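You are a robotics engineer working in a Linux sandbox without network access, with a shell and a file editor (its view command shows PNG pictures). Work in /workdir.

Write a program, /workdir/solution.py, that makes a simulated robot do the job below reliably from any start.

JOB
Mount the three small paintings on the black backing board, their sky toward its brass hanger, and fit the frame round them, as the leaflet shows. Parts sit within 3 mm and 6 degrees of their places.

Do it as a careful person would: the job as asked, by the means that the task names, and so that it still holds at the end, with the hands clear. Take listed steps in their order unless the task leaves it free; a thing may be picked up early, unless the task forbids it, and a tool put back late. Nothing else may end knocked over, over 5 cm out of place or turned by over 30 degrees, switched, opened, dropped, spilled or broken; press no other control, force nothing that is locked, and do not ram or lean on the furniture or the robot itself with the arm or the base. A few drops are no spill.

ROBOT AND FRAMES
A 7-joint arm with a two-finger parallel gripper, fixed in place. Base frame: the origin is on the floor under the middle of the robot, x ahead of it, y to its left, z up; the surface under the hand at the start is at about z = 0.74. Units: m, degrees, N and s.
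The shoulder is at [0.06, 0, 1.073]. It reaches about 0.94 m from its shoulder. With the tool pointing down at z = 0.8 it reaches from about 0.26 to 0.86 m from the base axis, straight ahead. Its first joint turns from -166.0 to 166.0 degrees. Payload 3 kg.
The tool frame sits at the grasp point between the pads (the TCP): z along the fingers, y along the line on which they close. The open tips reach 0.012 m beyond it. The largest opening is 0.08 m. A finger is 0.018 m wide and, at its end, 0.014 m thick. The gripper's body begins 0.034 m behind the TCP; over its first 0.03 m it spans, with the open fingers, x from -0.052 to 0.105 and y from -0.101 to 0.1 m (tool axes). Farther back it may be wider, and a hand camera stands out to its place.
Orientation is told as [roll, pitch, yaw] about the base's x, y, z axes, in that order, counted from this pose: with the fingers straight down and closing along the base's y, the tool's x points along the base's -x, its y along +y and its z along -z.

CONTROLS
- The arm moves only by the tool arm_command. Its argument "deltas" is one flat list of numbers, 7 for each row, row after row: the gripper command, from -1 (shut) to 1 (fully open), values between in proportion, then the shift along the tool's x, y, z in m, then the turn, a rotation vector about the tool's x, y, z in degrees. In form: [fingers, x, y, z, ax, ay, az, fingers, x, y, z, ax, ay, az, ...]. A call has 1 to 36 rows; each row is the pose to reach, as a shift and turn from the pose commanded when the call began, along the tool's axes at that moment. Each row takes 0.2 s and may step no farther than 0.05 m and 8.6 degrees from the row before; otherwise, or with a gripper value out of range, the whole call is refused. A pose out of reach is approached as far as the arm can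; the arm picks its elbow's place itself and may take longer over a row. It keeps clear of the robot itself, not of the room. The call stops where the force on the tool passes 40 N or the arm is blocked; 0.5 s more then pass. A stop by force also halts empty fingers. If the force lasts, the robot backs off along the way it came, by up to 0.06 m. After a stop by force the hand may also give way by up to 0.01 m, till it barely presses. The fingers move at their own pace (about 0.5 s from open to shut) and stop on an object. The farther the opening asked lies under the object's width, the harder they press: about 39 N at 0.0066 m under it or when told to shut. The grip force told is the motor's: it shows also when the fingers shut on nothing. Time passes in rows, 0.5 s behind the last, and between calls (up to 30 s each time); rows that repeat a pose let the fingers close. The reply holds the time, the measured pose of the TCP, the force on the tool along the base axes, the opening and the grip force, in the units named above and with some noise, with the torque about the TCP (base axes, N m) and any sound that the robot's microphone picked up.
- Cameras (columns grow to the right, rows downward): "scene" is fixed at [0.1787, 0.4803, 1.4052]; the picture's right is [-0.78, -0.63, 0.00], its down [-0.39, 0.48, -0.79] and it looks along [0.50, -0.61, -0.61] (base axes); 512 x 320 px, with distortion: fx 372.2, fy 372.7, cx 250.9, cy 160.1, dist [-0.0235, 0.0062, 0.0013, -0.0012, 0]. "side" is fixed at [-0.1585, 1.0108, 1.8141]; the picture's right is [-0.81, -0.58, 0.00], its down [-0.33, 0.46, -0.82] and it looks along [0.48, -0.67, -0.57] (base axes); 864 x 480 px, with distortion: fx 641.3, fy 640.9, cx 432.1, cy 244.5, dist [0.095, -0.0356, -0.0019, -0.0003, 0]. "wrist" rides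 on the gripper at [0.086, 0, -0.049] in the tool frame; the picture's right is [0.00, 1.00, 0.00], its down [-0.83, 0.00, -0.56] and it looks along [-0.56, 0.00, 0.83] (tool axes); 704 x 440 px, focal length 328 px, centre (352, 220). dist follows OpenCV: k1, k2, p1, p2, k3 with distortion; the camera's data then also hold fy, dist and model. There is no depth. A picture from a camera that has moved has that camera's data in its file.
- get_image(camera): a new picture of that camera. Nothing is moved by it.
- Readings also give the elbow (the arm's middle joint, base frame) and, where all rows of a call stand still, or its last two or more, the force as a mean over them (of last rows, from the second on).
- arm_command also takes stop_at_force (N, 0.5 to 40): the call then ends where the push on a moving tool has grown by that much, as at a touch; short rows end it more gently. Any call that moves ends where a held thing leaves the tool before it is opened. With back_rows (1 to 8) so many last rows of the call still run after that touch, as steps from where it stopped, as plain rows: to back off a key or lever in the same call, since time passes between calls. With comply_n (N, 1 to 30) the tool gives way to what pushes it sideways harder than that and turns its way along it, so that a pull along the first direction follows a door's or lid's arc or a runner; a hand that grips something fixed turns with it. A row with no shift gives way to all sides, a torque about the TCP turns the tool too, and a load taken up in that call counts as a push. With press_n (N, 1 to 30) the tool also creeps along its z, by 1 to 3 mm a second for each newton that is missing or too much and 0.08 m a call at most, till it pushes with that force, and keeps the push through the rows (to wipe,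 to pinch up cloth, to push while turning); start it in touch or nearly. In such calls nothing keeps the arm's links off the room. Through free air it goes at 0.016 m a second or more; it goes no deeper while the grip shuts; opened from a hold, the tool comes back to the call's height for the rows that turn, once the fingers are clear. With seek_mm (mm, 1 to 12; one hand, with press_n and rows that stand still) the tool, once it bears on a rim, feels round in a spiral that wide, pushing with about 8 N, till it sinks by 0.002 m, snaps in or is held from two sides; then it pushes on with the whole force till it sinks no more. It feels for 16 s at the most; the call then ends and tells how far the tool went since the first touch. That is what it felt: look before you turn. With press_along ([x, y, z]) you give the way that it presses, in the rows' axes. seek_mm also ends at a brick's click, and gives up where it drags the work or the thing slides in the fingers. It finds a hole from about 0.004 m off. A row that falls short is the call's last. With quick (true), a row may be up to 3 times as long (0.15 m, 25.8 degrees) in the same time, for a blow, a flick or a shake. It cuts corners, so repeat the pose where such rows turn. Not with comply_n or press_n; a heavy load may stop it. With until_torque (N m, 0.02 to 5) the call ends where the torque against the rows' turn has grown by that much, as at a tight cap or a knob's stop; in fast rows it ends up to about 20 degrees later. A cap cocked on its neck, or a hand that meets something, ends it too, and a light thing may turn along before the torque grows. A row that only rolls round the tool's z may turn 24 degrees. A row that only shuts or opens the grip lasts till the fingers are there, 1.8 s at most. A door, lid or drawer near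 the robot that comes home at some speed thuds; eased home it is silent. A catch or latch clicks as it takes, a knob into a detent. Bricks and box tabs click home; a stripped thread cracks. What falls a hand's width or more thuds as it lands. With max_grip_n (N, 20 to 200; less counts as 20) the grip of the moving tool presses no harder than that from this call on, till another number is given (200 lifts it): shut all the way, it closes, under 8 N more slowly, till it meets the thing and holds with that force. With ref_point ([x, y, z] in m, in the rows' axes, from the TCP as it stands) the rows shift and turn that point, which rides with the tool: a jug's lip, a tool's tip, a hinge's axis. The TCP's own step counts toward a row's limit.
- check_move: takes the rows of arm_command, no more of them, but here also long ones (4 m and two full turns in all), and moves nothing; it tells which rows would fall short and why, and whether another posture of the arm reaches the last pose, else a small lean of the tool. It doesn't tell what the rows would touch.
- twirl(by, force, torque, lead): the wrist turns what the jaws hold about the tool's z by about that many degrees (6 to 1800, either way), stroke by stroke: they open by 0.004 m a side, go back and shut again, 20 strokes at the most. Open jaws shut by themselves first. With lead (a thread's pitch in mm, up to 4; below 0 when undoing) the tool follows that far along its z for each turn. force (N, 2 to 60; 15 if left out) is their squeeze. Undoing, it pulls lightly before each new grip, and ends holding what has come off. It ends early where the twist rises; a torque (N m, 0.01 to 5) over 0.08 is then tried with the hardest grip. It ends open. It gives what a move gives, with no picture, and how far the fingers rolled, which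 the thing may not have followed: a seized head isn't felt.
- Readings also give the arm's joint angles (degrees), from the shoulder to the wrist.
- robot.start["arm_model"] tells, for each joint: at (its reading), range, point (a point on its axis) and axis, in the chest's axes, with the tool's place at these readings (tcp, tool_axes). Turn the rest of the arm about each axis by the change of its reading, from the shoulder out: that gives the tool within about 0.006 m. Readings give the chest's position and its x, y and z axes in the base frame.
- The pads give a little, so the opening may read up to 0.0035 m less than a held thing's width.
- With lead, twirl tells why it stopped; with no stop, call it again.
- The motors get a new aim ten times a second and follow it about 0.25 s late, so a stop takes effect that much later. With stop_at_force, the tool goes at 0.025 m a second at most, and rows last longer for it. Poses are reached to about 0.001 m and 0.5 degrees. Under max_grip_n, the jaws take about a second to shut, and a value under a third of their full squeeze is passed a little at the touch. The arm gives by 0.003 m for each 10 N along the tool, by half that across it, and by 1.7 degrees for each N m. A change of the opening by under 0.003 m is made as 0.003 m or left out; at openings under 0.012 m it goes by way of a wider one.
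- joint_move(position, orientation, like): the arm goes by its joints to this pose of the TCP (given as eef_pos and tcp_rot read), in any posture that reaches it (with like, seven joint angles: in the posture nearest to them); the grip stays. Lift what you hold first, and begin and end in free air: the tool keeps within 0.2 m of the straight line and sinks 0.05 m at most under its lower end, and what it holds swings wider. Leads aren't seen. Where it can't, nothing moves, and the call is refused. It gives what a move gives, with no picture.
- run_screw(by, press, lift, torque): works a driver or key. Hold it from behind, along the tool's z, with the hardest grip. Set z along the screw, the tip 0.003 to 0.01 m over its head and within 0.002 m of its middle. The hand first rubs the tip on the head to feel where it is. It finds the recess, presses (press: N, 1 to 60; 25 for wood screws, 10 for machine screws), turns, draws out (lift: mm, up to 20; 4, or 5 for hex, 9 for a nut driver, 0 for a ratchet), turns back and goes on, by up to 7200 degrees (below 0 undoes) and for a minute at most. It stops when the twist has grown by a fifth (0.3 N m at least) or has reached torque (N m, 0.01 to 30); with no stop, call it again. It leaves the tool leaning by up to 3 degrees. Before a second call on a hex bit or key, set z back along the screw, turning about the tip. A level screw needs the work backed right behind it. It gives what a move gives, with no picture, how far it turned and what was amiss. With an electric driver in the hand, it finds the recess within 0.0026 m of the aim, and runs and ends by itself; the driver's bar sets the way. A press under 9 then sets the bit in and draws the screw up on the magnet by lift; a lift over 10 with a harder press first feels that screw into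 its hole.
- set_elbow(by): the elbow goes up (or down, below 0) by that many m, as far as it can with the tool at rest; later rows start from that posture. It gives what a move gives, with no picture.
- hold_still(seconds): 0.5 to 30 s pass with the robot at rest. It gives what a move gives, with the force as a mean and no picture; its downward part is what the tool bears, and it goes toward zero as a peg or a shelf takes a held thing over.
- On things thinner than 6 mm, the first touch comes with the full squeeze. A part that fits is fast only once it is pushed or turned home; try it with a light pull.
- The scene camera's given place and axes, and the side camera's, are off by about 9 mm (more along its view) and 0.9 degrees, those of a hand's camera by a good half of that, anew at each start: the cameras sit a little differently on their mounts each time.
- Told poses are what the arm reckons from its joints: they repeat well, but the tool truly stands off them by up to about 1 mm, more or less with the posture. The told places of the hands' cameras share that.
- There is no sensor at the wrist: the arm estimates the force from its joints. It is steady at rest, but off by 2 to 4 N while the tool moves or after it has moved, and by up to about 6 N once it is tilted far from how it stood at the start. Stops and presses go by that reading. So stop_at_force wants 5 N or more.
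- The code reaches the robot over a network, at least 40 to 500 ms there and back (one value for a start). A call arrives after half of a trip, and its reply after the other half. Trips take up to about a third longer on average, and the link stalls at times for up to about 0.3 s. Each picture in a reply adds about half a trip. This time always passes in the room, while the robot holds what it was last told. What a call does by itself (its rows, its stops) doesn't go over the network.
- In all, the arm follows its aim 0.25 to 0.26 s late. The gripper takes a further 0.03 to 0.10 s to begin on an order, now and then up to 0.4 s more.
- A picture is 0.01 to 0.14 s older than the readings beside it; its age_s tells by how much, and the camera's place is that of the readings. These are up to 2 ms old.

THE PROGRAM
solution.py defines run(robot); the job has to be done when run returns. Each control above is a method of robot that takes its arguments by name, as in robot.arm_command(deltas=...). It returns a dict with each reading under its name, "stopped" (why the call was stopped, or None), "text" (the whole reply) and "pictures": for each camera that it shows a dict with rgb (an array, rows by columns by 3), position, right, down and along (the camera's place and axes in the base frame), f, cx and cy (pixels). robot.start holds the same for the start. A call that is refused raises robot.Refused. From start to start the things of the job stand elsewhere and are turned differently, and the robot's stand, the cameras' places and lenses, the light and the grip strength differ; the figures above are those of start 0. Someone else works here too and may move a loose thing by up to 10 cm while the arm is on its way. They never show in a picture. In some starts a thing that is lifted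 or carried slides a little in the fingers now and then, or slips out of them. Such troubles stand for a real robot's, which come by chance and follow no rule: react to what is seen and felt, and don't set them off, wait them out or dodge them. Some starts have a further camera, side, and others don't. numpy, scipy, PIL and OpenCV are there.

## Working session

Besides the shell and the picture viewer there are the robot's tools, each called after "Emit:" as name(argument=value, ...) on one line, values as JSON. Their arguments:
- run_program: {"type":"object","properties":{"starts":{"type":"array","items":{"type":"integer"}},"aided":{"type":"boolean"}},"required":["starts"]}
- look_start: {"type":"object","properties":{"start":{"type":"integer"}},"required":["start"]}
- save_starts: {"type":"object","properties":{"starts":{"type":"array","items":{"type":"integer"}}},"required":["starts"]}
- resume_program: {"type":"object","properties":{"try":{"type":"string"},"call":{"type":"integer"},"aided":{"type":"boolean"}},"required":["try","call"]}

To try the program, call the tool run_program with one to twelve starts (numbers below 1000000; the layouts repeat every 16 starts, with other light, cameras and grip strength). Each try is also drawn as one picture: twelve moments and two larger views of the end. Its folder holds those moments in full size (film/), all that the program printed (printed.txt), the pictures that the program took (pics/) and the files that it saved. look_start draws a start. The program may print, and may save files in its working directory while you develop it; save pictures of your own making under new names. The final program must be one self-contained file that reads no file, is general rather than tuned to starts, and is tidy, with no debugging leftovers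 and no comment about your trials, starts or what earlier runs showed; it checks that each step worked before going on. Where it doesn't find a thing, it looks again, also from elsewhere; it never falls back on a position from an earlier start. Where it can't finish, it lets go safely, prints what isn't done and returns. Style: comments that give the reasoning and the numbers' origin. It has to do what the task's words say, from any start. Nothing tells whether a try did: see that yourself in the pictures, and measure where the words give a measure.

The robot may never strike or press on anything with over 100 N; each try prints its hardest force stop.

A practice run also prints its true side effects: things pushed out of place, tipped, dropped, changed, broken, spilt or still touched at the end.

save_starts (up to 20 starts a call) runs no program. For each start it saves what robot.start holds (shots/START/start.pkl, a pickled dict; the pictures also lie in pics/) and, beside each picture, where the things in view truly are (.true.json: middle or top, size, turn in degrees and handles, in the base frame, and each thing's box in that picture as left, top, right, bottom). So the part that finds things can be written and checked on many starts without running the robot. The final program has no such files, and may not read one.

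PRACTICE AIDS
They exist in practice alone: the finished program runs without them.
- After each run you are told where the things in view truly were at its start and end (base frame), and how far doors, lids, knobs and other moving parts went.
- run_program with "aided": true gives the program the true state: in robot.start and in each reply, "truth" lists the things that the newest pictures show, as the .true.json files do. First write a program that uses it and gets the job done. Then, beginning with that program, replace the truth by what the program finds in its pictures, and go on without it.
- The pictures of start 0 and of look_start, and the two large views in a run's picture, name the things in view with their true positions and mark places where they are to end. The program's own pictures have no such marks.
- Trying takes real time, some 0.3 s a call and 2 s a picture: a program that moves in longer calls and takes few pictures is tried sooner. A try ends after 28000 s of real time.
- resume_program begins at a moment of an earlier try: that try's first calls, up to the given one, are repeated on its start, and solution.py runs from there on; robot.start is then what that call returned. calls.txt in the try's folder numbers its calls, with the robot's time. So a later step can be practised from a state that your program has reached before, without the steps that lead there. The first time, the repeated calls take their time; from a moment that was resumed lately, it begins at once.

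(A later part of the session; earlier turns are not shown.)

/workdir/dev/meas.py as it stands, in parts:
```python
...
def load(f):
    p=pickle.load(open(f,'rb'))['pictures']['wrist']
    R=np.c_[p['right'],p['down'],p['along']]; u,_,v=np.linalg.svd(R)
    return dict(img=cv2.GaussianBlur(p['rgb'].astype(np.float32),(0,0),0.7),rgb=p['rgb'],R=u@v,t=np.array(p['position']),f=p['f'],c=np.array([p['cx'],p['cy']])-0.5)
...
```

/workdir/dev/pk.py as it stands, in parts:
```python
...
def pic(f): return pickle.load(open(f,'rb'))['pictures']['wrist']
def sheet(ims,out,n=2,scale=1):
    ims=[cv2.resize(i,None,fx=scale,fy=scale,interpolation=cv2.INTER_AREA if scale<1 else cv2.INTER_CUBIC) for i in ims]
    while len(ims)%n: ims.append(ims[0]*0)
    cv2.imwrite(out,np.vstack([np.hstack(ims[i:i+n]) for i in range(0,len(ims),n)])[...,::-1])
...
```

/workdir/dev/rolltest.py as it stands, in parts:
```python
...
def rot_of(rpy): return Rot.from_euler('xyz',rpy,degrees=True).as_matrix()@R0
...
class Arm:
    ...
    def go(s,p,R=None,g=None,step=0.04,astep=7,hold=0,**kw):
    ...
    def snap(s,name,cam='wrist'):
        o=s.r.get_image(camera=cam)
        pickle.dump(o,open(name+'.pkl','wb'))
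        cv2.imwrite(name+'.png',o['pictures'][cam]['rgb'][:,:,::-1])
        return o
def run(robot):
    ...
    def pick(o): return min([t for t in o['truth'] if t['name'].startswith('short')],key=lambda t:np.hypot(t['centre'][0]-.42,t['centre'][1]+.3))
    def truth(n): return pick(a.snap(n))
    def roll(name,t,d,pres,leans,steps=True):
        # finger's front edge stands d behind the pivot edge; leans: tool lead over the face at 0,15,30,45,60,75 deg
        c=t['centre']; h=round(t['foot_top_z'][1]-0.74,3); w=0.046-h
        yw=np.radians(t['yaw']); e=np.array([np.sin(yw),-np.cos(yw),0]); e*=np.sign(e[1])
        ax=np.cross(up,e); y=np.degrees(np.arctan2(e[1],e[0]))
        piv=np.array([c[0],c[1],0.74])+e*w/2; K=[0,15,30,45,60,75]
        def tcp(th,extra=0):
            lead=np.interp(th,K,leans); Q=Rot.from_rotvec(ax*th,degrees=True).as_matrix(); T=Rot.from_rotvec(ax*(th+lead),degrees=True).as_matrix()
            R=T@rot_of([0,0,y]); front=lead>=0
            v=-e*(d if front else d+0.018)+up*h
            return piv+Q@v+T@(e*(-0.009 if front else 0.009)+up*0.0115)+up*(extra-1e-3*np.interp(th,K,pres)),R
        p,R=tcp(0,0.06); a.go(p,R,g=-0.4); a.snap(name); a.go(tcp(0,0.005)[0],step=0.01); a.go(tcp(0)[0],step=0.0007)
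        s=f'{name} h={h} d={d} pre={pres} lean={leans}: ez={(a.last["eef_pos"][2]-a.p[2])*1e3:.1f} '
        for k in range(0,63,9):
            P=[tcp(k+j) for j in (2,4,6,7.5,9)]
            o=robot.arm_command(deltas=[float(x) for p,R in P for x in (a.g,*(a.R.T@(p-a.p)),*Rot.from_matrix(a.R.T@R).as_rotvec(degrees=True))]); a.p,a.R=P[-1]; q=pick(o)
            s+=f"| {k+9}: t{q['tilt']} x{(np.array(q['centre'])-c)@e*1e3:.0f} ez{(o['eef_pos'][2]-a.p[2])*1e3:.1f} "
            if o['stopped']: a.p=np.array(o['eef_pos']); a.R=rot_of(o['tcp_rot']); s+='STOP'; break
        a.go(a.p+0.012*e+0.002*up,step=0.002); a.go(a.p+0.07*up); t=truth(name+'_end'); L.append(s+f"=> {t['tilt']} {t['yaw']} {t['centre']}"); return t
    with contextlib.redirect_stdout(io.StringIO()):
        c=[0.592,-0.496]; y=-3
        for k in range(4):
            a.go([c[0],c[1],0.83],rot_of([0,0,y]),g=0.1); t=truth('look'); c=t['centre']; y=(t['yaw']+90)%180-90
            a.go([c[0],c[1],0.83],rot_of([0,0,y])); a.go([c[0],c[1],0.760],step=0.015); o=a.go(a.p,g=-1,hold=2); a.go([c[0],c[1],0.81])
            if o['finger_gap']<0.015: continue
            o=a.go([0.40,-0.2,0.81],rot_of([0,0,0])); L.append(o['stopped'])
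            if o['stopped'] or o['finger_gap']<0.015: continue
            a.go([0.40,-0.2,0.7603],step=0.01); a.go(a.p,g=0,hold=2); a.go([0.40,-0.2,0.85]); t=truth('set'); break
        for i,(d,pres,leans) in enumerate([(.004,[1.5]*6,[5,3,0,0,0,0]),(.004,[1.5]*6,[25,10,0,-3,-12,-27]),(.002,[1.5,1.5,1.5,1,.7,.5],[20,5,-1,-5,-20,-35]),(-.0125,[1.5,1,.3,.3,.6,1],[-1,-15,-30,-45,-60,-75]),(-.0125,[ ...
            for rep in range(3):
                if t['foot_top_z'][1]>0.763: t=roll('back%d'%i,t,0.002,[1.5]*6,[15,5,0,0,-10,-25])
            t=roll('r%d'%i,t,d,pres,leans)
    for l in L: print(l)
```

Emit:
run_program(starts=[31], aided=true)

```text
start 31: the program ran to its end; ended at 121 s after 87 calls; force stops 3, the hardest at 40 N; side effects: none; picture: runs/012_start31/film.png
truly, at the start (base frame, m): backing board middle [0.61, -0.08, 0.749], turned -90.0 degrees; lighthouse painting middle [0.502, -0.376, 0.754], turned 3.0 degrees; sunset painting middle [0.713, 0.236, 0.754], turned -96.0 degrees; sailing boat painting middle [0.623, 0.235, 0.754], turned 93.0 degrees; long frame moulding middle [0.624, 0.125, 0.759], turned 0.0 degrees; long frame moulding middle [0.621, -0.292, 0.759], turned 2.0 degrees; short frame moulding middle [0.592, -0.496, 0.75], turned 177.0 degrees; short frame moulding middle [0.52, 0.273, 0.759], turned 172.0 degrees; painting parts board middle [0.629, 0.19, 0.749], turned -90.0 degrees
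truly, at the end (base frame, m): backing board middle [0.61, -0.08, 0.749], turned -90.0 degrees; lighthouse painting middle [0.502, -0.376, 0.754], turned 3.0 degrees; sunset painting middle [0.713, 0.236, 0.754], turned -96.0 degrees; sailing boat painting middle [0.623, 0.235, 0.754], turned 93.0 degrees; long frame moulding middle [0.624, 0.125, 0.759], turned 0.0 degrees; long frame moulding middle [0.621, -0.292, 0.759], turned 2.0 degrees; short frame moulding middle [0.404, -0.198, 0.75], turned 174.0 degrees; short frame moulding middle [0.52, 0.273, 0.759], turned 172.0 degrees; moulding parts board middle [0.628, -0.357, 0.749], turned -88.0 degrees; painting parts board middle [0.629, 0.19, 0.749], turned -90.0 degrees
None
r0 h=0.02 d=0.004 pre=[1.5, 1.5, 1.5, 1.5, 1.5, 1.5] lean=[5, 3, 0, 0, 0, 0]: ez=1.7 | 9: t90 x0 ez1.4 | 18: t90 x-1 ez0.7 STOP=> 90 180.0 [0.4, -0.202, 0.75]
r1 h=0.02 d=0.004 pre=[1.5, 1.5, 1.5, 1.5, 1.5, 1.5] lean=[25, 10, 0, -3, -12, -27]: ez=1.5 | 9: t90 x1 ez1.2 | 18: t87 x2 ez1.3 | 27: t77 x4 ez1.6 | 36: t90 x-4 ez0.1 | 45: t90 x-4 ez0.6 | 54: t90 x-4 ez0.7 | 63: t90 x-4 ez0.5 => 90 173.0 [0.401, -0.206, 0.75]
r2 h=0.02 d=0.002 pre=[1.5, 1.5, 1.5, 1, 0.7, 0.5] lean=[20, 5, -1, -5, -20, -35]: ez=1.5 | 9: t83 x1 ez1.7 | 18: t90 x-2 ez0.4 | 27: t90 x-2 ez0.7 | 36: t90 x-2 ez0.5 | 45: t90 x-2 ez0.9 | 54: t90 x-2 ez-0.0 | 63: t90 x-2 ez0.8 => 90 173.0 [0.401, -0.208, 0.75]
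r3 h=0.02 d=-0.0125 pre=[1.5, 1, 0.3, 0.3, 0.6, 1] lean=[-1, -15, -30, -45, -60, -75]: ez=0.0 | 9: t90 x3 ez0.9 | 18: t90 x6 ez0.5 | 27: t90 x7 ez0.3 | 36: t90 x7 ez1.5 STOP=> 90 173.0 [0.403, -0.201, 0.75]
r4 h=0.02 d=-0.0125 pre=[1.5, 0.6, 0, 0, 0, 0] lean=[-1, -15, -30, -45, -60, -75]: ez=1.7 | 9: t90 x3 ez0.5 | 18: t90 x4 ez0.3 | 27: t90 x4 ez0.2 | 36: t90 x4 ez-0.1 | 45: t90 x4 ez0.2 | 54: t90 x4 ez-0.0 | 63: t90 x4 ez0.3 => 90 174.0 [0.403, -0.197, 0.75]
r5 h=0.02 d=0.002 pre=[2.5, 2.5, 2.5, 2.5, 2.5, 2.5] lean=[10, 5, 0, 0, -8, -23]: ez=2.6 | 9: t86 x2 ez2.7 | 18: t77 x4 ez2.9 | 27: t63 x0 ez-0.2 | 36: t90 x-1 ez0.1 | 45: t90 x-1 ez0.0 | 54: t90 x-1 ez-0.3 | 63: t90 x-1 ez-0.3 => 90 174.0 [0.404, -0.198, 0.75]
```

```bash
cd /workdir
python3 - <<'EOF'
s=open('solution.py').read()
old=s[s.index("    def roll("):s.index("    with contextlib")]
new='''    def roll(name,t,p1,p2,s0,sg):
        c=t['centre']; h=round(t['foot_top_z'][1]-0.74,3); w=0.046-h
        yw=np.radians(t['yaw']); e=np.array([np.sin(yw),-np.cos(yw),0]); e*=np.sign(e[1])*sg
        ax=np.cross(up,e); y=np.degrees(np.arctan2(e[1]*sg,e[0]*sg))-90
        piv=np.array([c[0]-.0003,c[1]-.0005,0.74])+e*w/2
        Q=lambda th: Rot.from_rotvec(ax*th,degrees=True).as_matrix()
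        dep=s0+w*np.tan(np.radians(p1)); g=w*np.cos(np.radians(p1))+dep*np.sin(np.radians(p1))
        def hand(th,rho,gap,dep=dep,lift=0):
            return piv+Q(th)@(-e*w+up*(h-dep))+Q(rho)@(e*gap/2+up*0.0115)+up*lift, Q(rho)@rot_of([0,0,y])
        S=[f'{name} h={h} p1={p1} p2={p2} s={s0}:']
        def path(tag,P,grip):
            a.g=grip
            o=robot.arm_command(deltas=[float(x) for p,R in P for x in (a.g,*(a.R.T@(p-a.p)),*Rot.from_matrix(a.R.T@R).as_rotvec(degrees=True))]); a.p,a.R=P[-1]; q=pick(o)
            S.append(f"| {tag}: t{q['tilt']} x{(np.array(q['centre'])-c)@e*1e3:.0f} ez{(o['eef_pos'][2]-a.p[2])*1e3:.1f} F{o['contact_force'][2]} g{o['finger_gap']*1e3:.1f}")
            if o['stopped']: a.p=np.array(o['eef_pos']); a.R=rot_of(o['tcp_rot']); S.append('STOP')
        a.go(*hand(0,-p1,g,lift=0.06),g=0.036/.04-1); a.snap(name); a.go(*hand(0,-p1,g),step=0.01)
        path('shut',[hand(0,-p1,g)]*3,-1)
        T=p1+p2
        path('roll',[hand(th,th-p1,g,lift=0.006) for th in np.linspace(0,T,14)],-1)
        path('down',[hand(T,p2,g,lift=l) for l in np.linspace(0.005,0.0005,5)],-1); a.snap(name+'_tilt','scene'); a.snap(name+'_w')
        G=g+0.003
        path('open',[hand(T,p2,G,lift=0.0005)]*3,G/.04-1)
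        path('unroll',[hand(T,r,G,lift=0.0005) for r in np.linspace(p2,0,12)],a.g)
        path('push',[hand(th,0,G,dep=d) for th,d in zip(np.linspace(T,68,14),np.linspace(dep,1e-3,14))],a.g)
        a.go(a.p+0.07*up); t=truth(name+'_end'); L.append(' '.join(S)+f"=> {t['tilt']} {t['yaw']} {t['centre']}"); return t
'''
s=s.replace(old,new)
old=s[s.index("        for i,(d,pres"):s.index("    for l in L")]
new='''        for i,(p1,p2,s0) in enumerate([(0,31,.007),(10,31,.005),(18,30,.004),(0,34,.006)]):
            if t['foot_top_z'][1]>0.763: t=roll('back%d'%i,t,15,30,.005,-1)
            t=roll('r%d'%i,t,p1,p2,s0,1)
'''
s=s.replace(old,new)
open('solution.py','w').write(s); open('dev/rolltest.py','w').write(s)
EOF
```

```text
(no output)
```

Emit:
run_program(starts=[31], aided=true)

```text
start 31: the program ran to its end; ended at 91 s after 63 calls; force stops 0; side effects: none; picture: runs/013_start31/film.png
truly, at the start (base frame, m): backing board middle [0.61, -0.08, 0.749], turned -90.0 degrees; lighthouse painting middle [0.502, -0.376, 0.754], turned 3.0 degrees; sunset painting middle [0.713, 0.236, 0.754], turned -96.0 degrees; sailing boat painting middle [0.623, 0.235, 0.754], turned 93.0 degrees; long frame moulding middle [0.624, 0.125, 0.759], turned 0.0 degrees; long frame moulding middle [0.621, -0.292, 0.759], turned 2.0 degrees; short frame moulding middle [0.592, -0.496, 0.75], turned 177.0 degrees; short frame moulding middle [0.52, 0.273, 0.759], turned 172.0 degrees; painting parts board middle [0.629, 0.19, 0.749], turned -90.0 degrees
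truly, at the end (base frame, m): backing board middle [0.61, -0.08, 0.749], turned -90.0 degrees; lighthouse painting middle [0.502, -0.376, 0.754], turned 3.0 degrees; sunset painting middle [0.713, 0.236, 0.754], turned -96.0 degrees; sailing boat painting middle [0.623, 0.235, 0.754], turned 93.0 degrees; long frame moulding middle [0.624, 0.125, 0.759], turned 0.0 degrees; long frame moulding middle [0.621, -0.292, 0.759], turned 2.0 degrees; short frame moulding middle [0.4, -0.174, 0.75], turned -176.0 degrees; short frame moulding middle [0.52, 0.273, 0.759], turned 172.0 degrees; moulding parts board middle [0.628, -0.357, 0.749], turned -88.0 degrees; painting parts board middle [0.629, 0.19, 0.749], turned -90.0 degrees
None
r0 h=0.02 p1=0 p2=31 s=0.007: | shut: t90 x-1 ez0.2 F-0.4 g25.0 | roll: t59 x6 ez-0.3 F-1.0 g25.0 | down: t59 x6 ez0.3 F0.0 g25.0 | open: t90 x4 ez0.5 F1.2 g29.0 | unroll: t90 x4 ez0.3 F-0.3 g29.0 | push: t90 x4 ez-0.3 F-0.9 g29.0=> 90 -178.0 [0.399, -0.197, 0.75]
r1 h=0.02 p1=10 p2=31 s=0.005: | shut: t95 x-2 ez1.4 F3.5 g25.2 | roll: t54 x8 ez0.7 F-2.0 g25.2 | down: t54 x8 ez-0.1 F0.5 g25.2 | open: t90 x10 ez-0.1 F0.3 g30.0 | unroll: t90 x10 ez0.2 F0.1 g30.0 | push: t90 x10 ez0.1 F-1.8 g30.0=> 90 -179.0 [0.398, -0.187, 0.75]
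r2 h=0.02 p1=18 p2=30 s=0.004: | shut: t97 x-2 ez2.1 F4.6 g25.8 | roll: t55 x10 ez0.2 F-1.2 g25.2 | down: t55 x10 ez0.1 F-1.1 g25.2 | open: t90 x13 ez-0.0 F-0.2 g32.1 | unroll: t90 x13 ez0.9 F-2.0 g32.1 | push: t90 x13 ez-0.0 F-0.4 g32.1=> 90 -179.0 [0.398, -0.174, 0.75]
r3 h=0.02 p1=0 p2=34 s=0.006: | shut: t90 x-2 ez0.1 F-0.3 g24.8 | roll: t56 x6 ez0.1 F-1.6 g24.8 | down: t56 x6 ez0.3 F-0.1 g24.8 | open: t90 x-0 ez-0.1 F-1.0 g28.8 | unroll: t90 x-0 ez0.1 F-1.1 g28.8 | push: t90 x-0 ez0.1 F-1.1 g28.8=> 90 -176.0 [0.4, -0.174, 0.75]
```

```bash
cd /workdir; ls; ls dev runs; cat dev/base0.py
```

```text
dev
pics
runs
shots
solution.py
start0
dev:
base0.py
collect.py
meas.py
mont.py
pk.py
rolltest.py

runs:
002_start0
003_start0
004_start0
006_start17
006_start19
006_start21
006_start22
006_start23
006_start24
006_start25
006_start26
006_start29
006_start31
007_start31
008_start31
009_start31
010_start31
011_start31
012_start31
013_start31
import numpy as np, cv2, pickle, json
from scipy.spatial.transform import Rotation as Rot
R0=np.diag([-1.,1,-1])
def rot_of(rpy): return Rot.from_euler('xyz',rpy,degrees=True).as_matrix()@R0
def rpy_of(R): return Rot.from_matrix(R@R0.T).as_euler('xyz',degrees=True)
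class Arm:
    def __init__(s,robot):
        s.r=robot; s.last=robot.start; s.p=np.array(robot.start['eef_pos']); s.R=rot_of(robot.start['tcp_rot']); s.g=1.0; s.n=0
    def go(s,p,R=None,g=None,step=0.04,astep=7,hold=0,**kw):
        p=np.array(p,float); R=s.R if R is None else R
        if g is not None: s.g=g
        while True:
            d=s.R.T@(p-s.p); rv=Rot.from_matrix(s.R.T@R).as_rotvec(degrees=True)
            n=max(1,int(np.ceil(max(np.linalg.norm(d)/step,np.linalg.norm(rv)/astep))))
            m=min(n,36-hold)
            rows=[[s.g,*(d*(i+1)/n),*(rv*(i+1)/n)] for i in range(m)]
            rows+= [rows[-1]]*hold
            o=s.r.arm_command(deltas=[float(x) for r in rows for x in r],**kw); s.last=o
            s.p=s.p+s.R@(d*m/n); s.R=s.R@Rot.from_rotvec(rv*m/n,degrees=True).as_matrix()
            e=np.array(o['eef_pos'])-s.p
            print('go',np.round(s.p,4),'err',np.round(e*1000,1),'rot',o['tcp_rot'],'F',o['contact_force'],'gap',o['finger_gap'],o['grasp_force'],o['stopped'],list(o['pictures']), o['time_s'])
            if o['stopped'] or np.linalg.norm(e)>0.005:
                s.p=np.array(o['eef_pos']); s.R=rot_of(o['tcp_rot']); print(o['text']); return o
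            if m==n: return o
    def cam(s,target,dist,yaw,down):
        # camera looks at target from dist; down = angle of view below horizontal
        R=rot_of([0,down-55.9,yaw])
        al=R@np.array([-0.5605,0,0.8281])
        c=np.array(target)-al*dist
        return s.go(c-R@np.array([0.086,0,-0.049]),R)
    def snap(s,name,cam='wrist'):
        o=s.r.get_image(camera=cam)
        pickle.dump(o,open(name+'.pkl','wb'))
        cv2.imwrite(name+'.png',o['pictures'][cam]['rgb'][:,:,::-1])
        return o
```

```bash
cd /workdir; cat dev/meas.py; cat dev/pk.py; cat dev/mont.py; cat dev/collect.py
```

```text
import numpy as np, cv2, pickle
from scipy.spatial.transform import Rotation as Rot
from scipy.optimize import least_squares
from scipy.ndimage import map_coordinates
def load(f):
    p=pickle.load(open(f,'rb'))['pictures']['wrist']
    R=np.c_[p['right'],p['down'],p['along']]; u,_,v=np.linalg.svd(R)
    return dict(img=cv2.GaussianBlur(p['rgb'].astype(np.float32),(0,0),0.7),rgb=p['rgb'],R=u@v,t=np.array(p['position']),f=p['f'],c=np.array([p['cx'],p['cy']])-0.5)
def campose(v,C): return v['R']@Rot.from_rotvec(C[3:6]*1e-3).as_matrix(), v['t']+v['R']@C[:3]*1e-3
def proj(v,C,P):
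    R,t=campose(v,C); q=(P-t)@R; x=q[...,:2]/q[...,2:]
    return x*(1+C[7]*1e-3*(x**2).sum(-1,keepdims=True))*(v['f']+C[6])+v['c']
def prism(poly,z0,z1,bottom=True,vert=True):
    E=[];n=len(poly); poly=np.array(poly,float)
    N=[np.r_[(poly[(i+1)%n]-poly[i])[::-1]*[1,-1],0] for i in range(n)]
    N=[a/np.linalg.norm(a) for a in N]
    for i in range(n):
        a,b=poly[i],poly[(i+1)%n]
        E.append((np.r_[a,z1],np.r_[b,z1],N[i],np.array([0,0,1.])))
        if bottom: E.append((np.r_[a,z0],np.r_[b,z0],N[i],np.array([0,0,-1.])))
        if vert: E.append((np.r_[a,z0],np.r_[a,z1],N[i],N[i-1]))
    return E
def rect(cx,cy,a,b): return [(cx-a/2,cy-b/2),(cx+a/2,cy-b/2),(cx+a/2,cy+b/2),(cx-a/2,cy+b/2)]
def fit(views,model,x0,free,names,sil_only=True,rads=(8,5,3,2,2)):
    x=np.array(x0,float); free=np.array(free)
    for rad in rads:
        E=model(x); M=[]
        for v in views:
            R,t=campose(v,x); m=[]
            for k,(a,b,n1,n2) in enumerate(E):
                d=t-(a+b)/2; d/=np.linalg.norm(d); c1,c2=n1@d,n2@d
                if max(c1,c2)<0.05: continue
                if min(c1,c2)>0 and (sil_only or min(c1,c2)<0.25): continue
                pa,pb=proj(v,x,a),proj(v,x,b); L=np.linalg.norm(pb-pa)
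                if L<10 or L>2000: continue
                s=np.linspace(.15,.85,max(2,int(L/8))); uv=proj(v,x,a+s[:,None]*(b-a)); tn=(pb-pa)/L; nn=np.array([-tn[1],tn[0]])
                o=np.arange(-rad-1,rad+1.01,.25)
                G=uv[:,None,None]+o[None,:,None,None]*nn+np.arange(-2,3)[None,None,:,None]*tn
                pr=np.stack([map_coordinates(v['img'][...,c],[G[...,1],G[...,0]],order=1) for c in range(3)],-1).mean(2)
                g=np.linalg.norm(pr[:,6:]-pr[:,:-6],axis=-1); j=g.argmax(1)
                for i in range(len(s)):
                    u=uv[i]
                    if not(8<u[0]<696 and 8<u[1]<(432 if 232<u[0]<470 else 322)): continue
                    if 0<j[i]<g.shape[1]-1 and g[i,j[i]]>8:
                        y=g[i,j[i]-1:j[i]+2]; off=o[j[i]+3]+.25*.5*(y[0]-y[2])/(y[0]-2*y[1]+y[2]-1e-9)
                        m.append((k,s[i],*(u+off*nn),*nn))
            M.append(np.array(m))
        def res(z,split=False):
            y=x.copy(); y[free]=z; E=model(y); A=np.array([e[0] for e in E]); B=np.array([e[1] for e in E]); r=[]
            for v,m in zip(views,M):
                k=m[:,0].astype(int); r.append(((proj(v,y,A[k]+m[:,1:2]*(B[k]-A[k]))-m[:,2:4])*m[:,4:6]).sum(1))
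            return r if split else np.concatenate(r)
        S=least_squares(res,x[free],loss='cauchy',f_scale=rad*.15); x[free]=S.x
    print('med',[round(float(np.median(abs(r))),2) for r in res(S.x,True)])
    sd=np.sqrt(np.diag(np.linalg.pinv(S.jac.T@S.jac)))*.2
    print(' '.join(f'{names[i]}={x[i]:.2f}({s:.2f})' for i,s in zip(free,sd)))
    return x
def place(E,x,y,z,yaw):
    R=Rot.from_euler('z',yaw,degrees=True).as_matrix(); t=np.array([x,y,z])
    return [((R@a+t)*1e-3,(R@b+t)*1e-3,R@n,R@m) for a,b,n,m in E]
def board(x):
    X,Y,Z,yaw,L,W,T,bl,bw,bh,pitch=x[8:]
    E=prism(rect(0,0,L,W),0,T,vert=False)
    for i in(-1,0,1): E+=prism(rect(i*pitch,0,bl,bw),T,T+bh,vert=False)
    return place(E,X,Y,Z,yaw)
if __name__=='__main__':
    V=[load(f'runs/003_start0/b{i}.pkl') for i in range(10)]
    names='tx ty tz rx ry rz df k1 X Y Z yaw L W T bl bw bh pitch'.split()
    x=[0]*8+[600,-130,740,-90,274,104,8,44,25,8,76]
    x=fit(V,board,x,[0,1,2,3,4,5,8,9,10,11],names)
    x=fit(V,board,x,[0,1,2,3,4,5]+list(range(8,19)),names,rads=(3,2,2))
    fit(V,board,x,list(range(19)),names,rads=(2,2))
    np.save('/tmp/x0.npy',x)
    # peg tops by triangulation: ortho view at several heights
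    for z in (0.758,):
        ims=[]
        for v in (V[0],V[9],V[8]):
            gx,gy=np.meshgrid(np.arange(-140,-40,.2),np.arange(55,-55,-.2))
            R=Rot.from_euler('z',x[11],degrees=True).as_matrix()
            P=(np.stack([gx,gy,gx*0+18],-1)@R.T+x[8:11])*1e-3
            uv=proj(v,x,P).astype(np.float32); im=cv2.remap(v['rgb'],uv[...,0],uv[...,1],cv2.INTER_CUBIC)
            for a,b in [(-127,18),(-127,-18),(-85,41),(-85,-41)]:
                cv2.circle(im,(int((a+140)*5),int((55-b)*5)),15,(0,255,0),1)
            ims.append(im)
        cv2.imwrite('/tmp/a.png',np.hstack(ims)[...,::-1])
    def mould(x):
        X,Y,Z,yaw,L,Li,W,H,g0,g1=x[8:]
        E=prism([(-L/2,-W/2),(L/2,-W/2),(Li/2,W/2),(-Li/2,W/2)],0,H)
        up=np.array([0,0,1.])
        E+=[(np.array([-30,g0,H]),np.array([30,g0,H]),up,up)]
        return place(E,X,Y,Z,yaw)
    V=[load(f'runs/003_start0/s{i}.pkl') for i in range(7)]
    fit(V,mould,list(x[:8])+[517,168,746,121,101,61,20,26,3,9],range(8,17),names[:8]+'X Y Z yaw L Li W H g0 g1'.split(),False,(4,3,2,2))
    def paint(x):
        X,Y,Z,yaw,L,W,H=x[8:]
        return place(prism(rect(0,0,L,W),0,H),X,Y,Z,yaw)
    V=[load(f) for f in ['runs/003_start0/p0.pkl','runs/003_start0/shut.pkl','runs/002_start0/boat90.pkl','runs/002_start0/s2a.pkl','runs/003_start0/s3.pkl']]
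    fit(V,paint,list(x[:8])+[612,172,746,142,70,50,16],range(8,15),names[:8]+'X Y Z yaw L W H'.split(),False,(4,3,2,2))
import pickle,json,glob,numpy as np,cv2
def pic(f): return pickle.load(open(f,'rb'))['pictures']['wrist']
def sheet(ims,out,n=2,scale=1):
    ims=[cv2.resize(i,None,fx=scale,fy=scale,interpolation=cv2.INTER_AREA if scale<1 else cv2.INTER_CUBIC) for i in ims]
    while len(ims)%n: ims.append(ims[0]*0)
    cv2.imwrite(out,np.vstack([np.hstack(ims[i:i+n]) for i in range(0,len(ims),n)])[...,::-1])
STARTS=[17,19,21,22,23,24,25,26,29,31]
import sys
from PIL import Image
# usage: mont.py out ncols file[:x0,y0,x1,y1[:scale]] ...
out=sys.argv[1]; n=int(sys.argv[2]); ims=[]
for a in sys.argv[3:]:
    p=a.split(':'); im=Image.open(p[0]).convert('RGB')
    if len(p)>1 and p[1]: im=im.crop([int(v) for v in p[1].split(',')])
    if len(p)>2: im=im.resize((int(im.width*float(p[2])),int(im.height*float(p[2]))),Image.BICUBIC)
    ims.append(im)
w=max(i.width for i in ims); h=max(i.height for i in ims)
M=Image.new('RGB',(w*n,h*(-(-len(ims)//n))))
for i,im in enumerate(ims): M.paste(im,((i%n)*w,(i//n)*h))
M.save(out)
import numpy as np, cv2, pickle, json
from scipy.spatial.transform import Rotation as Rot
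R0=np.diag([-1.,1,-1])
def rot_of(rpy): return Rot.from_euler('xyz',rpy,degrees=True).as_matrix()@R0
def rpy_of(R): return Rot.from_matrix(R@R0.T).as_euler('xyz',degrees=True)
class Arm:
    def __init__(s,robot):
        s.r=robot; s.last=robot.start; s.p=np.array(robot.start['eef_pos']); s.R=rot_of(robot.start['tcp_rot']); s.g=1.0; s.n=0
    def go(s,p,R=None,g=None,step=0.04,astep=7,hold=0,**kw):
        p=np.array(p,float); R=s.R if R is None else R
        if g is not None: s.g=g
        while True:
            d=s.R.T@(p-s.p); rv=Rot.from_matrix(s.R.T@R).as_rotvec(degrees=True)
            n=max(1,int(np.ceil(max(np.linalg.norm(d)/step,np.linalg.norm(rv)/astep))))
            m=min(n,36-hold)
            rows=[[s.g,*(d*(i+1)/n),*(rv*(i+1)/n)] for i in range(m)]
            rows+= [rows[-1]]*hold
            o=s.r.arm_command(deltas=[float(x) for r in rows for x in r],**kw); s.last=o
            s.p=s.p+s.R@(d*m/n); s.R=s.R@Rot.from_rotvec(rv*m/n,degrees=True).as_matrix()
            e=np.array(o['eef_pos'])-s.p
            print('go',np.round(s.p,4),'err',np.round(e*1000,1),'rot',o['tcp_rot'],'F',o['contact_force'],'gap',o['finger_gap'],o['grasp_force'],o['stopped'],list(o['pictures']), o['time_s'])
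            if o['stopped'] or np.linalg.norm(e)>0.005:
                s.p=np.array(o['eef_pos']); s.R=rot_of(o['tcp_rot']); print(o['text']); return o
            if m==n: return o
    def cam(s,target,dist,yaw,down):
        # camera looks at target from dist; down = angle of view below horizontal
        R=rot_of([0,down-55.9,yaw])
        al=R@np.array([-0.5605,0,0.8281])
        c=np.array(target)-al*dist
        return s.go(c-R@np.array([0.086,0,-0.049]),R)
    def snap(s,name,cam='wrist'):
        o=s.r.get_image(camera=cam)
        pickle.dump(o,open(name+'.pkl','wb'))
        cv2.imwrite(name+'.png',o['pictures'][cam]['rgb'][:,:,::-1])
        return o
def run(robot):
    import io,contextlib
    a=Arm(robot); T={}; names=[]
    def snap(n):
        o=robot.get_image(camera='wrist'); names.append(n); pickle.dump(o,open(n+'.pkl','wb'))
        for t in o['truth']: T[n,t['name'],tuple(t['centre'])]=dict(t,view=n)
        return o['truth']
    with contextlib.redirect_stdout(io.StringIO()):
        a.cam([0.64,0,0.75],0.55,0,72); tr=snap('first')
        B=np.array([t for t in tr if t['name']=='backing board'][0]['centre'])
        for sg in (-1,1):
            a.cam([B[0]+0.04,B[1]+sg*0.26,0.75],0.42,0,68); snap('survey%d'%sg)
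        parts={(t['name'],tuple(t['centre'])):t for t in T.values() if t['name'].endswith(('painting','moulding')) and t['view']!='first'}
        for y,dn in ((-90,56),(0,75),(90,56),(170,70)):
            a.cam(B,0.23,y,dn); snap('cal%d'%y)
        a.cam(B,0.3,90,56); a.cam(B,0.3,0,56)
        for i,t in enumerate(sorted(parts.values(),key=lambda t:t['centre'][1])):
            c=np.array(t['centre']); r=np.hypot(c[0]-.06,c[1])
            if r>0.78: c[:2]=[.06,0]+(c[:2]-[.06,0])*.78/r
            y=(t['yaw']+80)%180-80
            a.go([c[0],c[1],0.87],rot_of([0,0,y])); snap('part%d'%i)
    json.dump(dict(names=names,truth=list(T.values()),start={k:v for k,v in robot.start.items() if k not in('pictures',)}),open('data.json','w'))
```

```bash
cd /workdir; ls runs/006_start17 runs/004_start0 shots/3 shots/3/pics 2>/dev/null | head -120; python -c "
import json
d=json.load(open('runs/006_start17/data.json'))
print(d['names']); print(json.dumps(d['start'])[:3500])
for t in d['truth'][:14]: print(t)
"
```

```text
runs/004_start0:
boat_after.pkl
boat_after.png
boat_held.pkl
boat_held.png
boat_low.pkl
boat_low.png
boat_pre.pkl
boat_pre.png
calls.txt
end.pkl
end.png
film.png
light_after.pkl
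light_after.png
light_held.pkl
light_held.png
light_low.pkl
light_low.png
light_pre.pkl
light_pre.png
long1_after.pkl
long1_after.png
long1_held.pkl
long1_held.png
long1_low.pkl
long1_low.png
long1_pre.pkl
long1_pre.png
long2_after.pkl
long2_after.png
long2_held.pkl
long2_held.png
long2_low.pkl
long2_low.png
long2_pre.pkl
long2_pre.png
printed.txt
short1_after.pkl
short1_after.png
short1_held.pkl
short1_held.png
short1_low.pkl
short1_low.png
short1_pre.pkl
short1_pre.png
short2_after.pkl
short2_after.png
short2_held.pkl
short2_held.png
short2_low.pkl
short2_low.png
short2_pre.pkl
short2_pre.png
solution.py
sun_after.pkl
sun_after.png
sun_held.pkl
sun_held.png
sun_low.pkl
sun_low.png
sun_pre.pkl
sun_pre.png

runs/006_start17:
cal-90.pkl
cal0.pkl
cal170.pkl
cal90.pkl
calls.txt
data.json
film
film.png
first.pkl
part0.pkl
part1.pkl
part2.pkl
part3.pkl
part4.pkl
part5.pkl
part6.pkl
pics
printed.txt
solution.py
survey-1.pkl
survey1.pkl

shots/3:
pics
start.pkl

shots/3/pics:
000_scene.json
000_scene.png
000_scene.true.json
000_side.json
000_side.png
000_side.true.json
000_wrist.json
000_wrist.png
000_wrist.true.json
['first', 'survey-1', 'survey1', 'cal-90', 'cal0', 'cal90', 'cal170', 'part0', 'part1', 'part2', 'part3', 'part4', 'part5', 'part6']
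{"stopped": null, "text": "time_s: 0.0\neef_pos: [0.3942, -0.2829, 1.026]\ntcp_rot: [0.0, 0.0, 0.0]\ncontact_force: [0.0, 0.0, 0.0]\nmoment: [0.0, 0.0, 0.0]\nfinger_gap: 0.0799\ngrasp_force: 0.1\njoint angles: [8.6, -23.0, -47.3, 142.2, -20.4, 55.7, -24.5]\nelbow: [-0.0018, -0.071, 1.386]\nchest position: [-0.0, 0.0001, 1.0729]\nchest axes: [[1.0, 0.0, 0.0], [0.0, 1.0, 0.0], [0.0, 0.0, 1.0]]", "time_s": 0.0, "eef_pos": [0.3942, -0.2829, 1.026], "tcp_rot": [0.0, 0.0, 0.0], "contact_force": [0.0, 0.0, 0.0], "moment": [0.0, 0.0, 0.0], "finger_gap": 0.0799, "grasp_force": 0.1, "joint angles": [8.6, -23.0, -47.3, 142.2, -20.4, 55.7, -24.5], "elbow": [-0.0018, -0.071, 1.386], "chest position": [-0.0, 0.0001, 1.0729], "chest axes": [[1.0, 0.0, 0.0], [0.0, 1.0, 0.0], [0.0, 0.0, 1.0]], "truth": [{"name": "backing board", "centre": [0.601, -0.144, 0.749], "size": [0.274, 0.124, 0.018], "yaw": -90.0, "tilt": 0, "foot_top_z": [0.74, 0.758]}, {"name": "lighthouse painting", "centre": [0.588, -0.428, 0.754], "size": [0.07, 0.05, 0.016], "yaw": -120.0, "tilt": 0, "foot_top_z": [0.746, 0.762]}, {"name": "sunset painting", "centre": [0.725, 0.195, 0.754], "size": [0.07, 0.05, 0.016], "yaw": -96.0, "tilt": 0, "foot_top_z": [0.746, 0.762]}, {"name": "sailing boat painting", "centre": [0.522, 0.234, 0.754], "size": [0.07, 0.05, 0.016], "yaw": 153.0, "tilt": 0, "foot_top_z": [0.746, 0.762]}, {"name": "long frame moulding", "centre": [0.497, 0.064, 0.759], "size": [0.273, 0.02, 0.026], "yaw": 168.0, "tilt": 0, "foot_top_z": [0.746, 0.772]}, {"name": "long frame moulding", "centre": [0.635, -0.345, 0.759], "size": [0.273, 0.02, 0.026], "yaw": 0.0, "tilt": 0, "foot_top_z": [0.746, 0.772]}, {"name": "short frame moulding", "centre": [0.69, -0.455, 0.759], "size": [0.101, 0.02, 0.026], "yaw": 0.0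, "tilt": 0, "foot_top_z": [0.746, 0.772]}, {"name": "short frame moulding", "centre": [0.485, 0.16, 0.759], "size": [0.101, 0.02, 0.026], "yaw": -1.0, "tilt": 6, "foot_top_z": [0.74, 0.777]}, {"name": "moulding parts board", "centre": [0.64, -0.41, 0.749], "size": [0.22, 0.3, 0.018], "yaw": -90.0, "tilt": 0, "foot_top_z": [0.74, 0.758]}], "arm_model": {"at": [8.58, -23.03, -47.27, 142.15, -20.37, 55.71, -24.49], "range": [[-164.0, 164.0], [-99.0, 99.0], [-164.0, 164.0], [6.0, 174.0], [-164.0, 164.0], [-33.0, 179.0], [-209.0, 119.0]], "point": [[0.06, 0.0, 0.0], [0.06, 0.0, 0.0], [-0.0623, -0.0185, 0.2908], [-0.0023, -0.0707, 0.3127], [0.3141, -0.2463, 0.1601], [0.3141, -0.2463, 0.1601], [0.3942, -0.2828, 0.053]], "axis": [[0.0, 0.0, 1.0], [-0.1493, 0.9888, 0.0], [-0.3869, -0.0584, 0.9203], [0.5672, 0.7718, 0.2874], [0.7516, -0.3423, -0.5638], [0.4144, 0.9101, -0.0002], [-0.0006, 0.0001, -1.0]], "slides": [false, false, false, false, false, false, false], "tcp": [0.3941, -0.2828, -0.047], "tool_axes": [[-1.0, -0.0002, 0.0006], [-0.0002, 1.0, 0.0001], [-0.0006, 0.0001, -1.0]]}}
{'name': 'backing board', 'centre': [0.601, -0.144, 0.749], 'size': [0.274, 0.124, 0.018], 'yaw': -90.0, 'tilt': 0, 'foot_top_z': [0.74, 0.758], 'view': 'first'}
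{'name': 'lighthouse painting', 'centre': [0.588, -0.428, 0.754], 'size': [0.07, 0.05, 0.016], 'yaw': -120.0, 'tilt': 0, 'foot_top_z': [0.746, 0.762], 'view': 'first'}
{'name': 'sunset painting', 'centre': [0.725, 0.195, 0.754], 'size': [0.07, 0.05, 0.016], 'yaw': -96.0, 'tilt': 0, 'foot_top_z': [0.746, 0.762], 'view': 'first'}
{'name': 'sailing boat painting', 'centre': [0.522, 0.234, 0.754], 'size': [0.07, 0.05, 0.016], 'yaw': 153.0, 'tilt': 0, 'foot_top_z': [0.746, 0.762], 'view': 'first'}
{'name': 'long frame moulding', 'centre': [0.497, 0.064, 0.759], 'size': [0.273, 0.02, 0.026], 'yaw': 168.0, 'tilt': 0, 'foot_top_z': [0.746, 0.772], 'view': 'first'}
{'name': 'long frame moulding', 'centre': [0.635, -0.345, 0.759], 'size': [0.273, 0.02, 0.026], 'yaw': 0.0, 'tilt': 0, 'foot_top_z': [0.746, 0.772], 'view': 'first'}
{'name': 'short frame moulding', 'centre': [0.69, -0.455, 0.759], 'size': [0.101, 0.02, 0.026], 'yaw': 0.0, 'tilt': 0, 'foot_top_z': [0.746, 0.772], 'view': 'first'}
{'name': 'short frame moulding', 'centre': [0.485, 0.16, 0.759], 'size': [0.101, 0.02, 0.026], 'yaw': -1.0, 'tilt': 6, 'foot_top_z': [0.74, 0.777], 'view': 'first'}
{'name': 'backing board', 'centre': [0.601, -0.144, 0.749], 'size': [0.274, 0.124, 0.018], 'yaw': -90.0, 'tilt': 0, 'foot_top_z': [0.74, 0.758], 'view': 'survey-1'}
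{'name': 'lighthouse painting', 'centre': [0.588, -0.428, 0.754], 'size': [0.07, 0.05, 0.016], 'yaw': -120.0, 'tilt': 0, 'foot_top_z': [0.746, 0.762], 'view': 'survey-1'}
{'name': 'sunset painting', 'centre': [0.725, 0.195, 0.754], 'size': [0.07, 0.05, 0.016], 'yaw': -96.0, 'tilt': 0, 'foot_top_z': [0.746, 0.762], 'view': 'survey-1'}
{'name': 'sailing boat painting', 'centre': [0.522, 0.234, 0.754], 'size': [0.07, 0.05, 0.016], 'yaw': 153.0, 'tilt': 0, 'foot_top_z': [0.746, 0.762], 'view': 'survey-1'}
{'name': 'long frame moulding', 'centre': [0.497, 0.064, 0.759], 'size': [0.273, 0.02, 0.026], 'yaw': 168.0, 'tilt': 0, 'foot_top_z': [0.746, 0.772], 'view': 'survey-1'}
{'name': 'long frame moulding', 'centre': [0.635, -0.345, 0.759], 'size': [0.273, 0.02, 0.026], 'yaw': 0.0, 'tilt': 0, 'foot_top_z': [0.746, 0.772], 'view': 'survey-1'}
```

```bash
cd /workdir; python -c "
import sys; sys.path.insert(0,'dev')
from pk import *
sheet([pic(f'runs/006_start{s}/{n}.pkl')['rgb'] for s in (19,21,31) for n in ('first','survey-1','survey1')],'/tmp/a.png',3,0.9)
"
```

```text
(no output)
```

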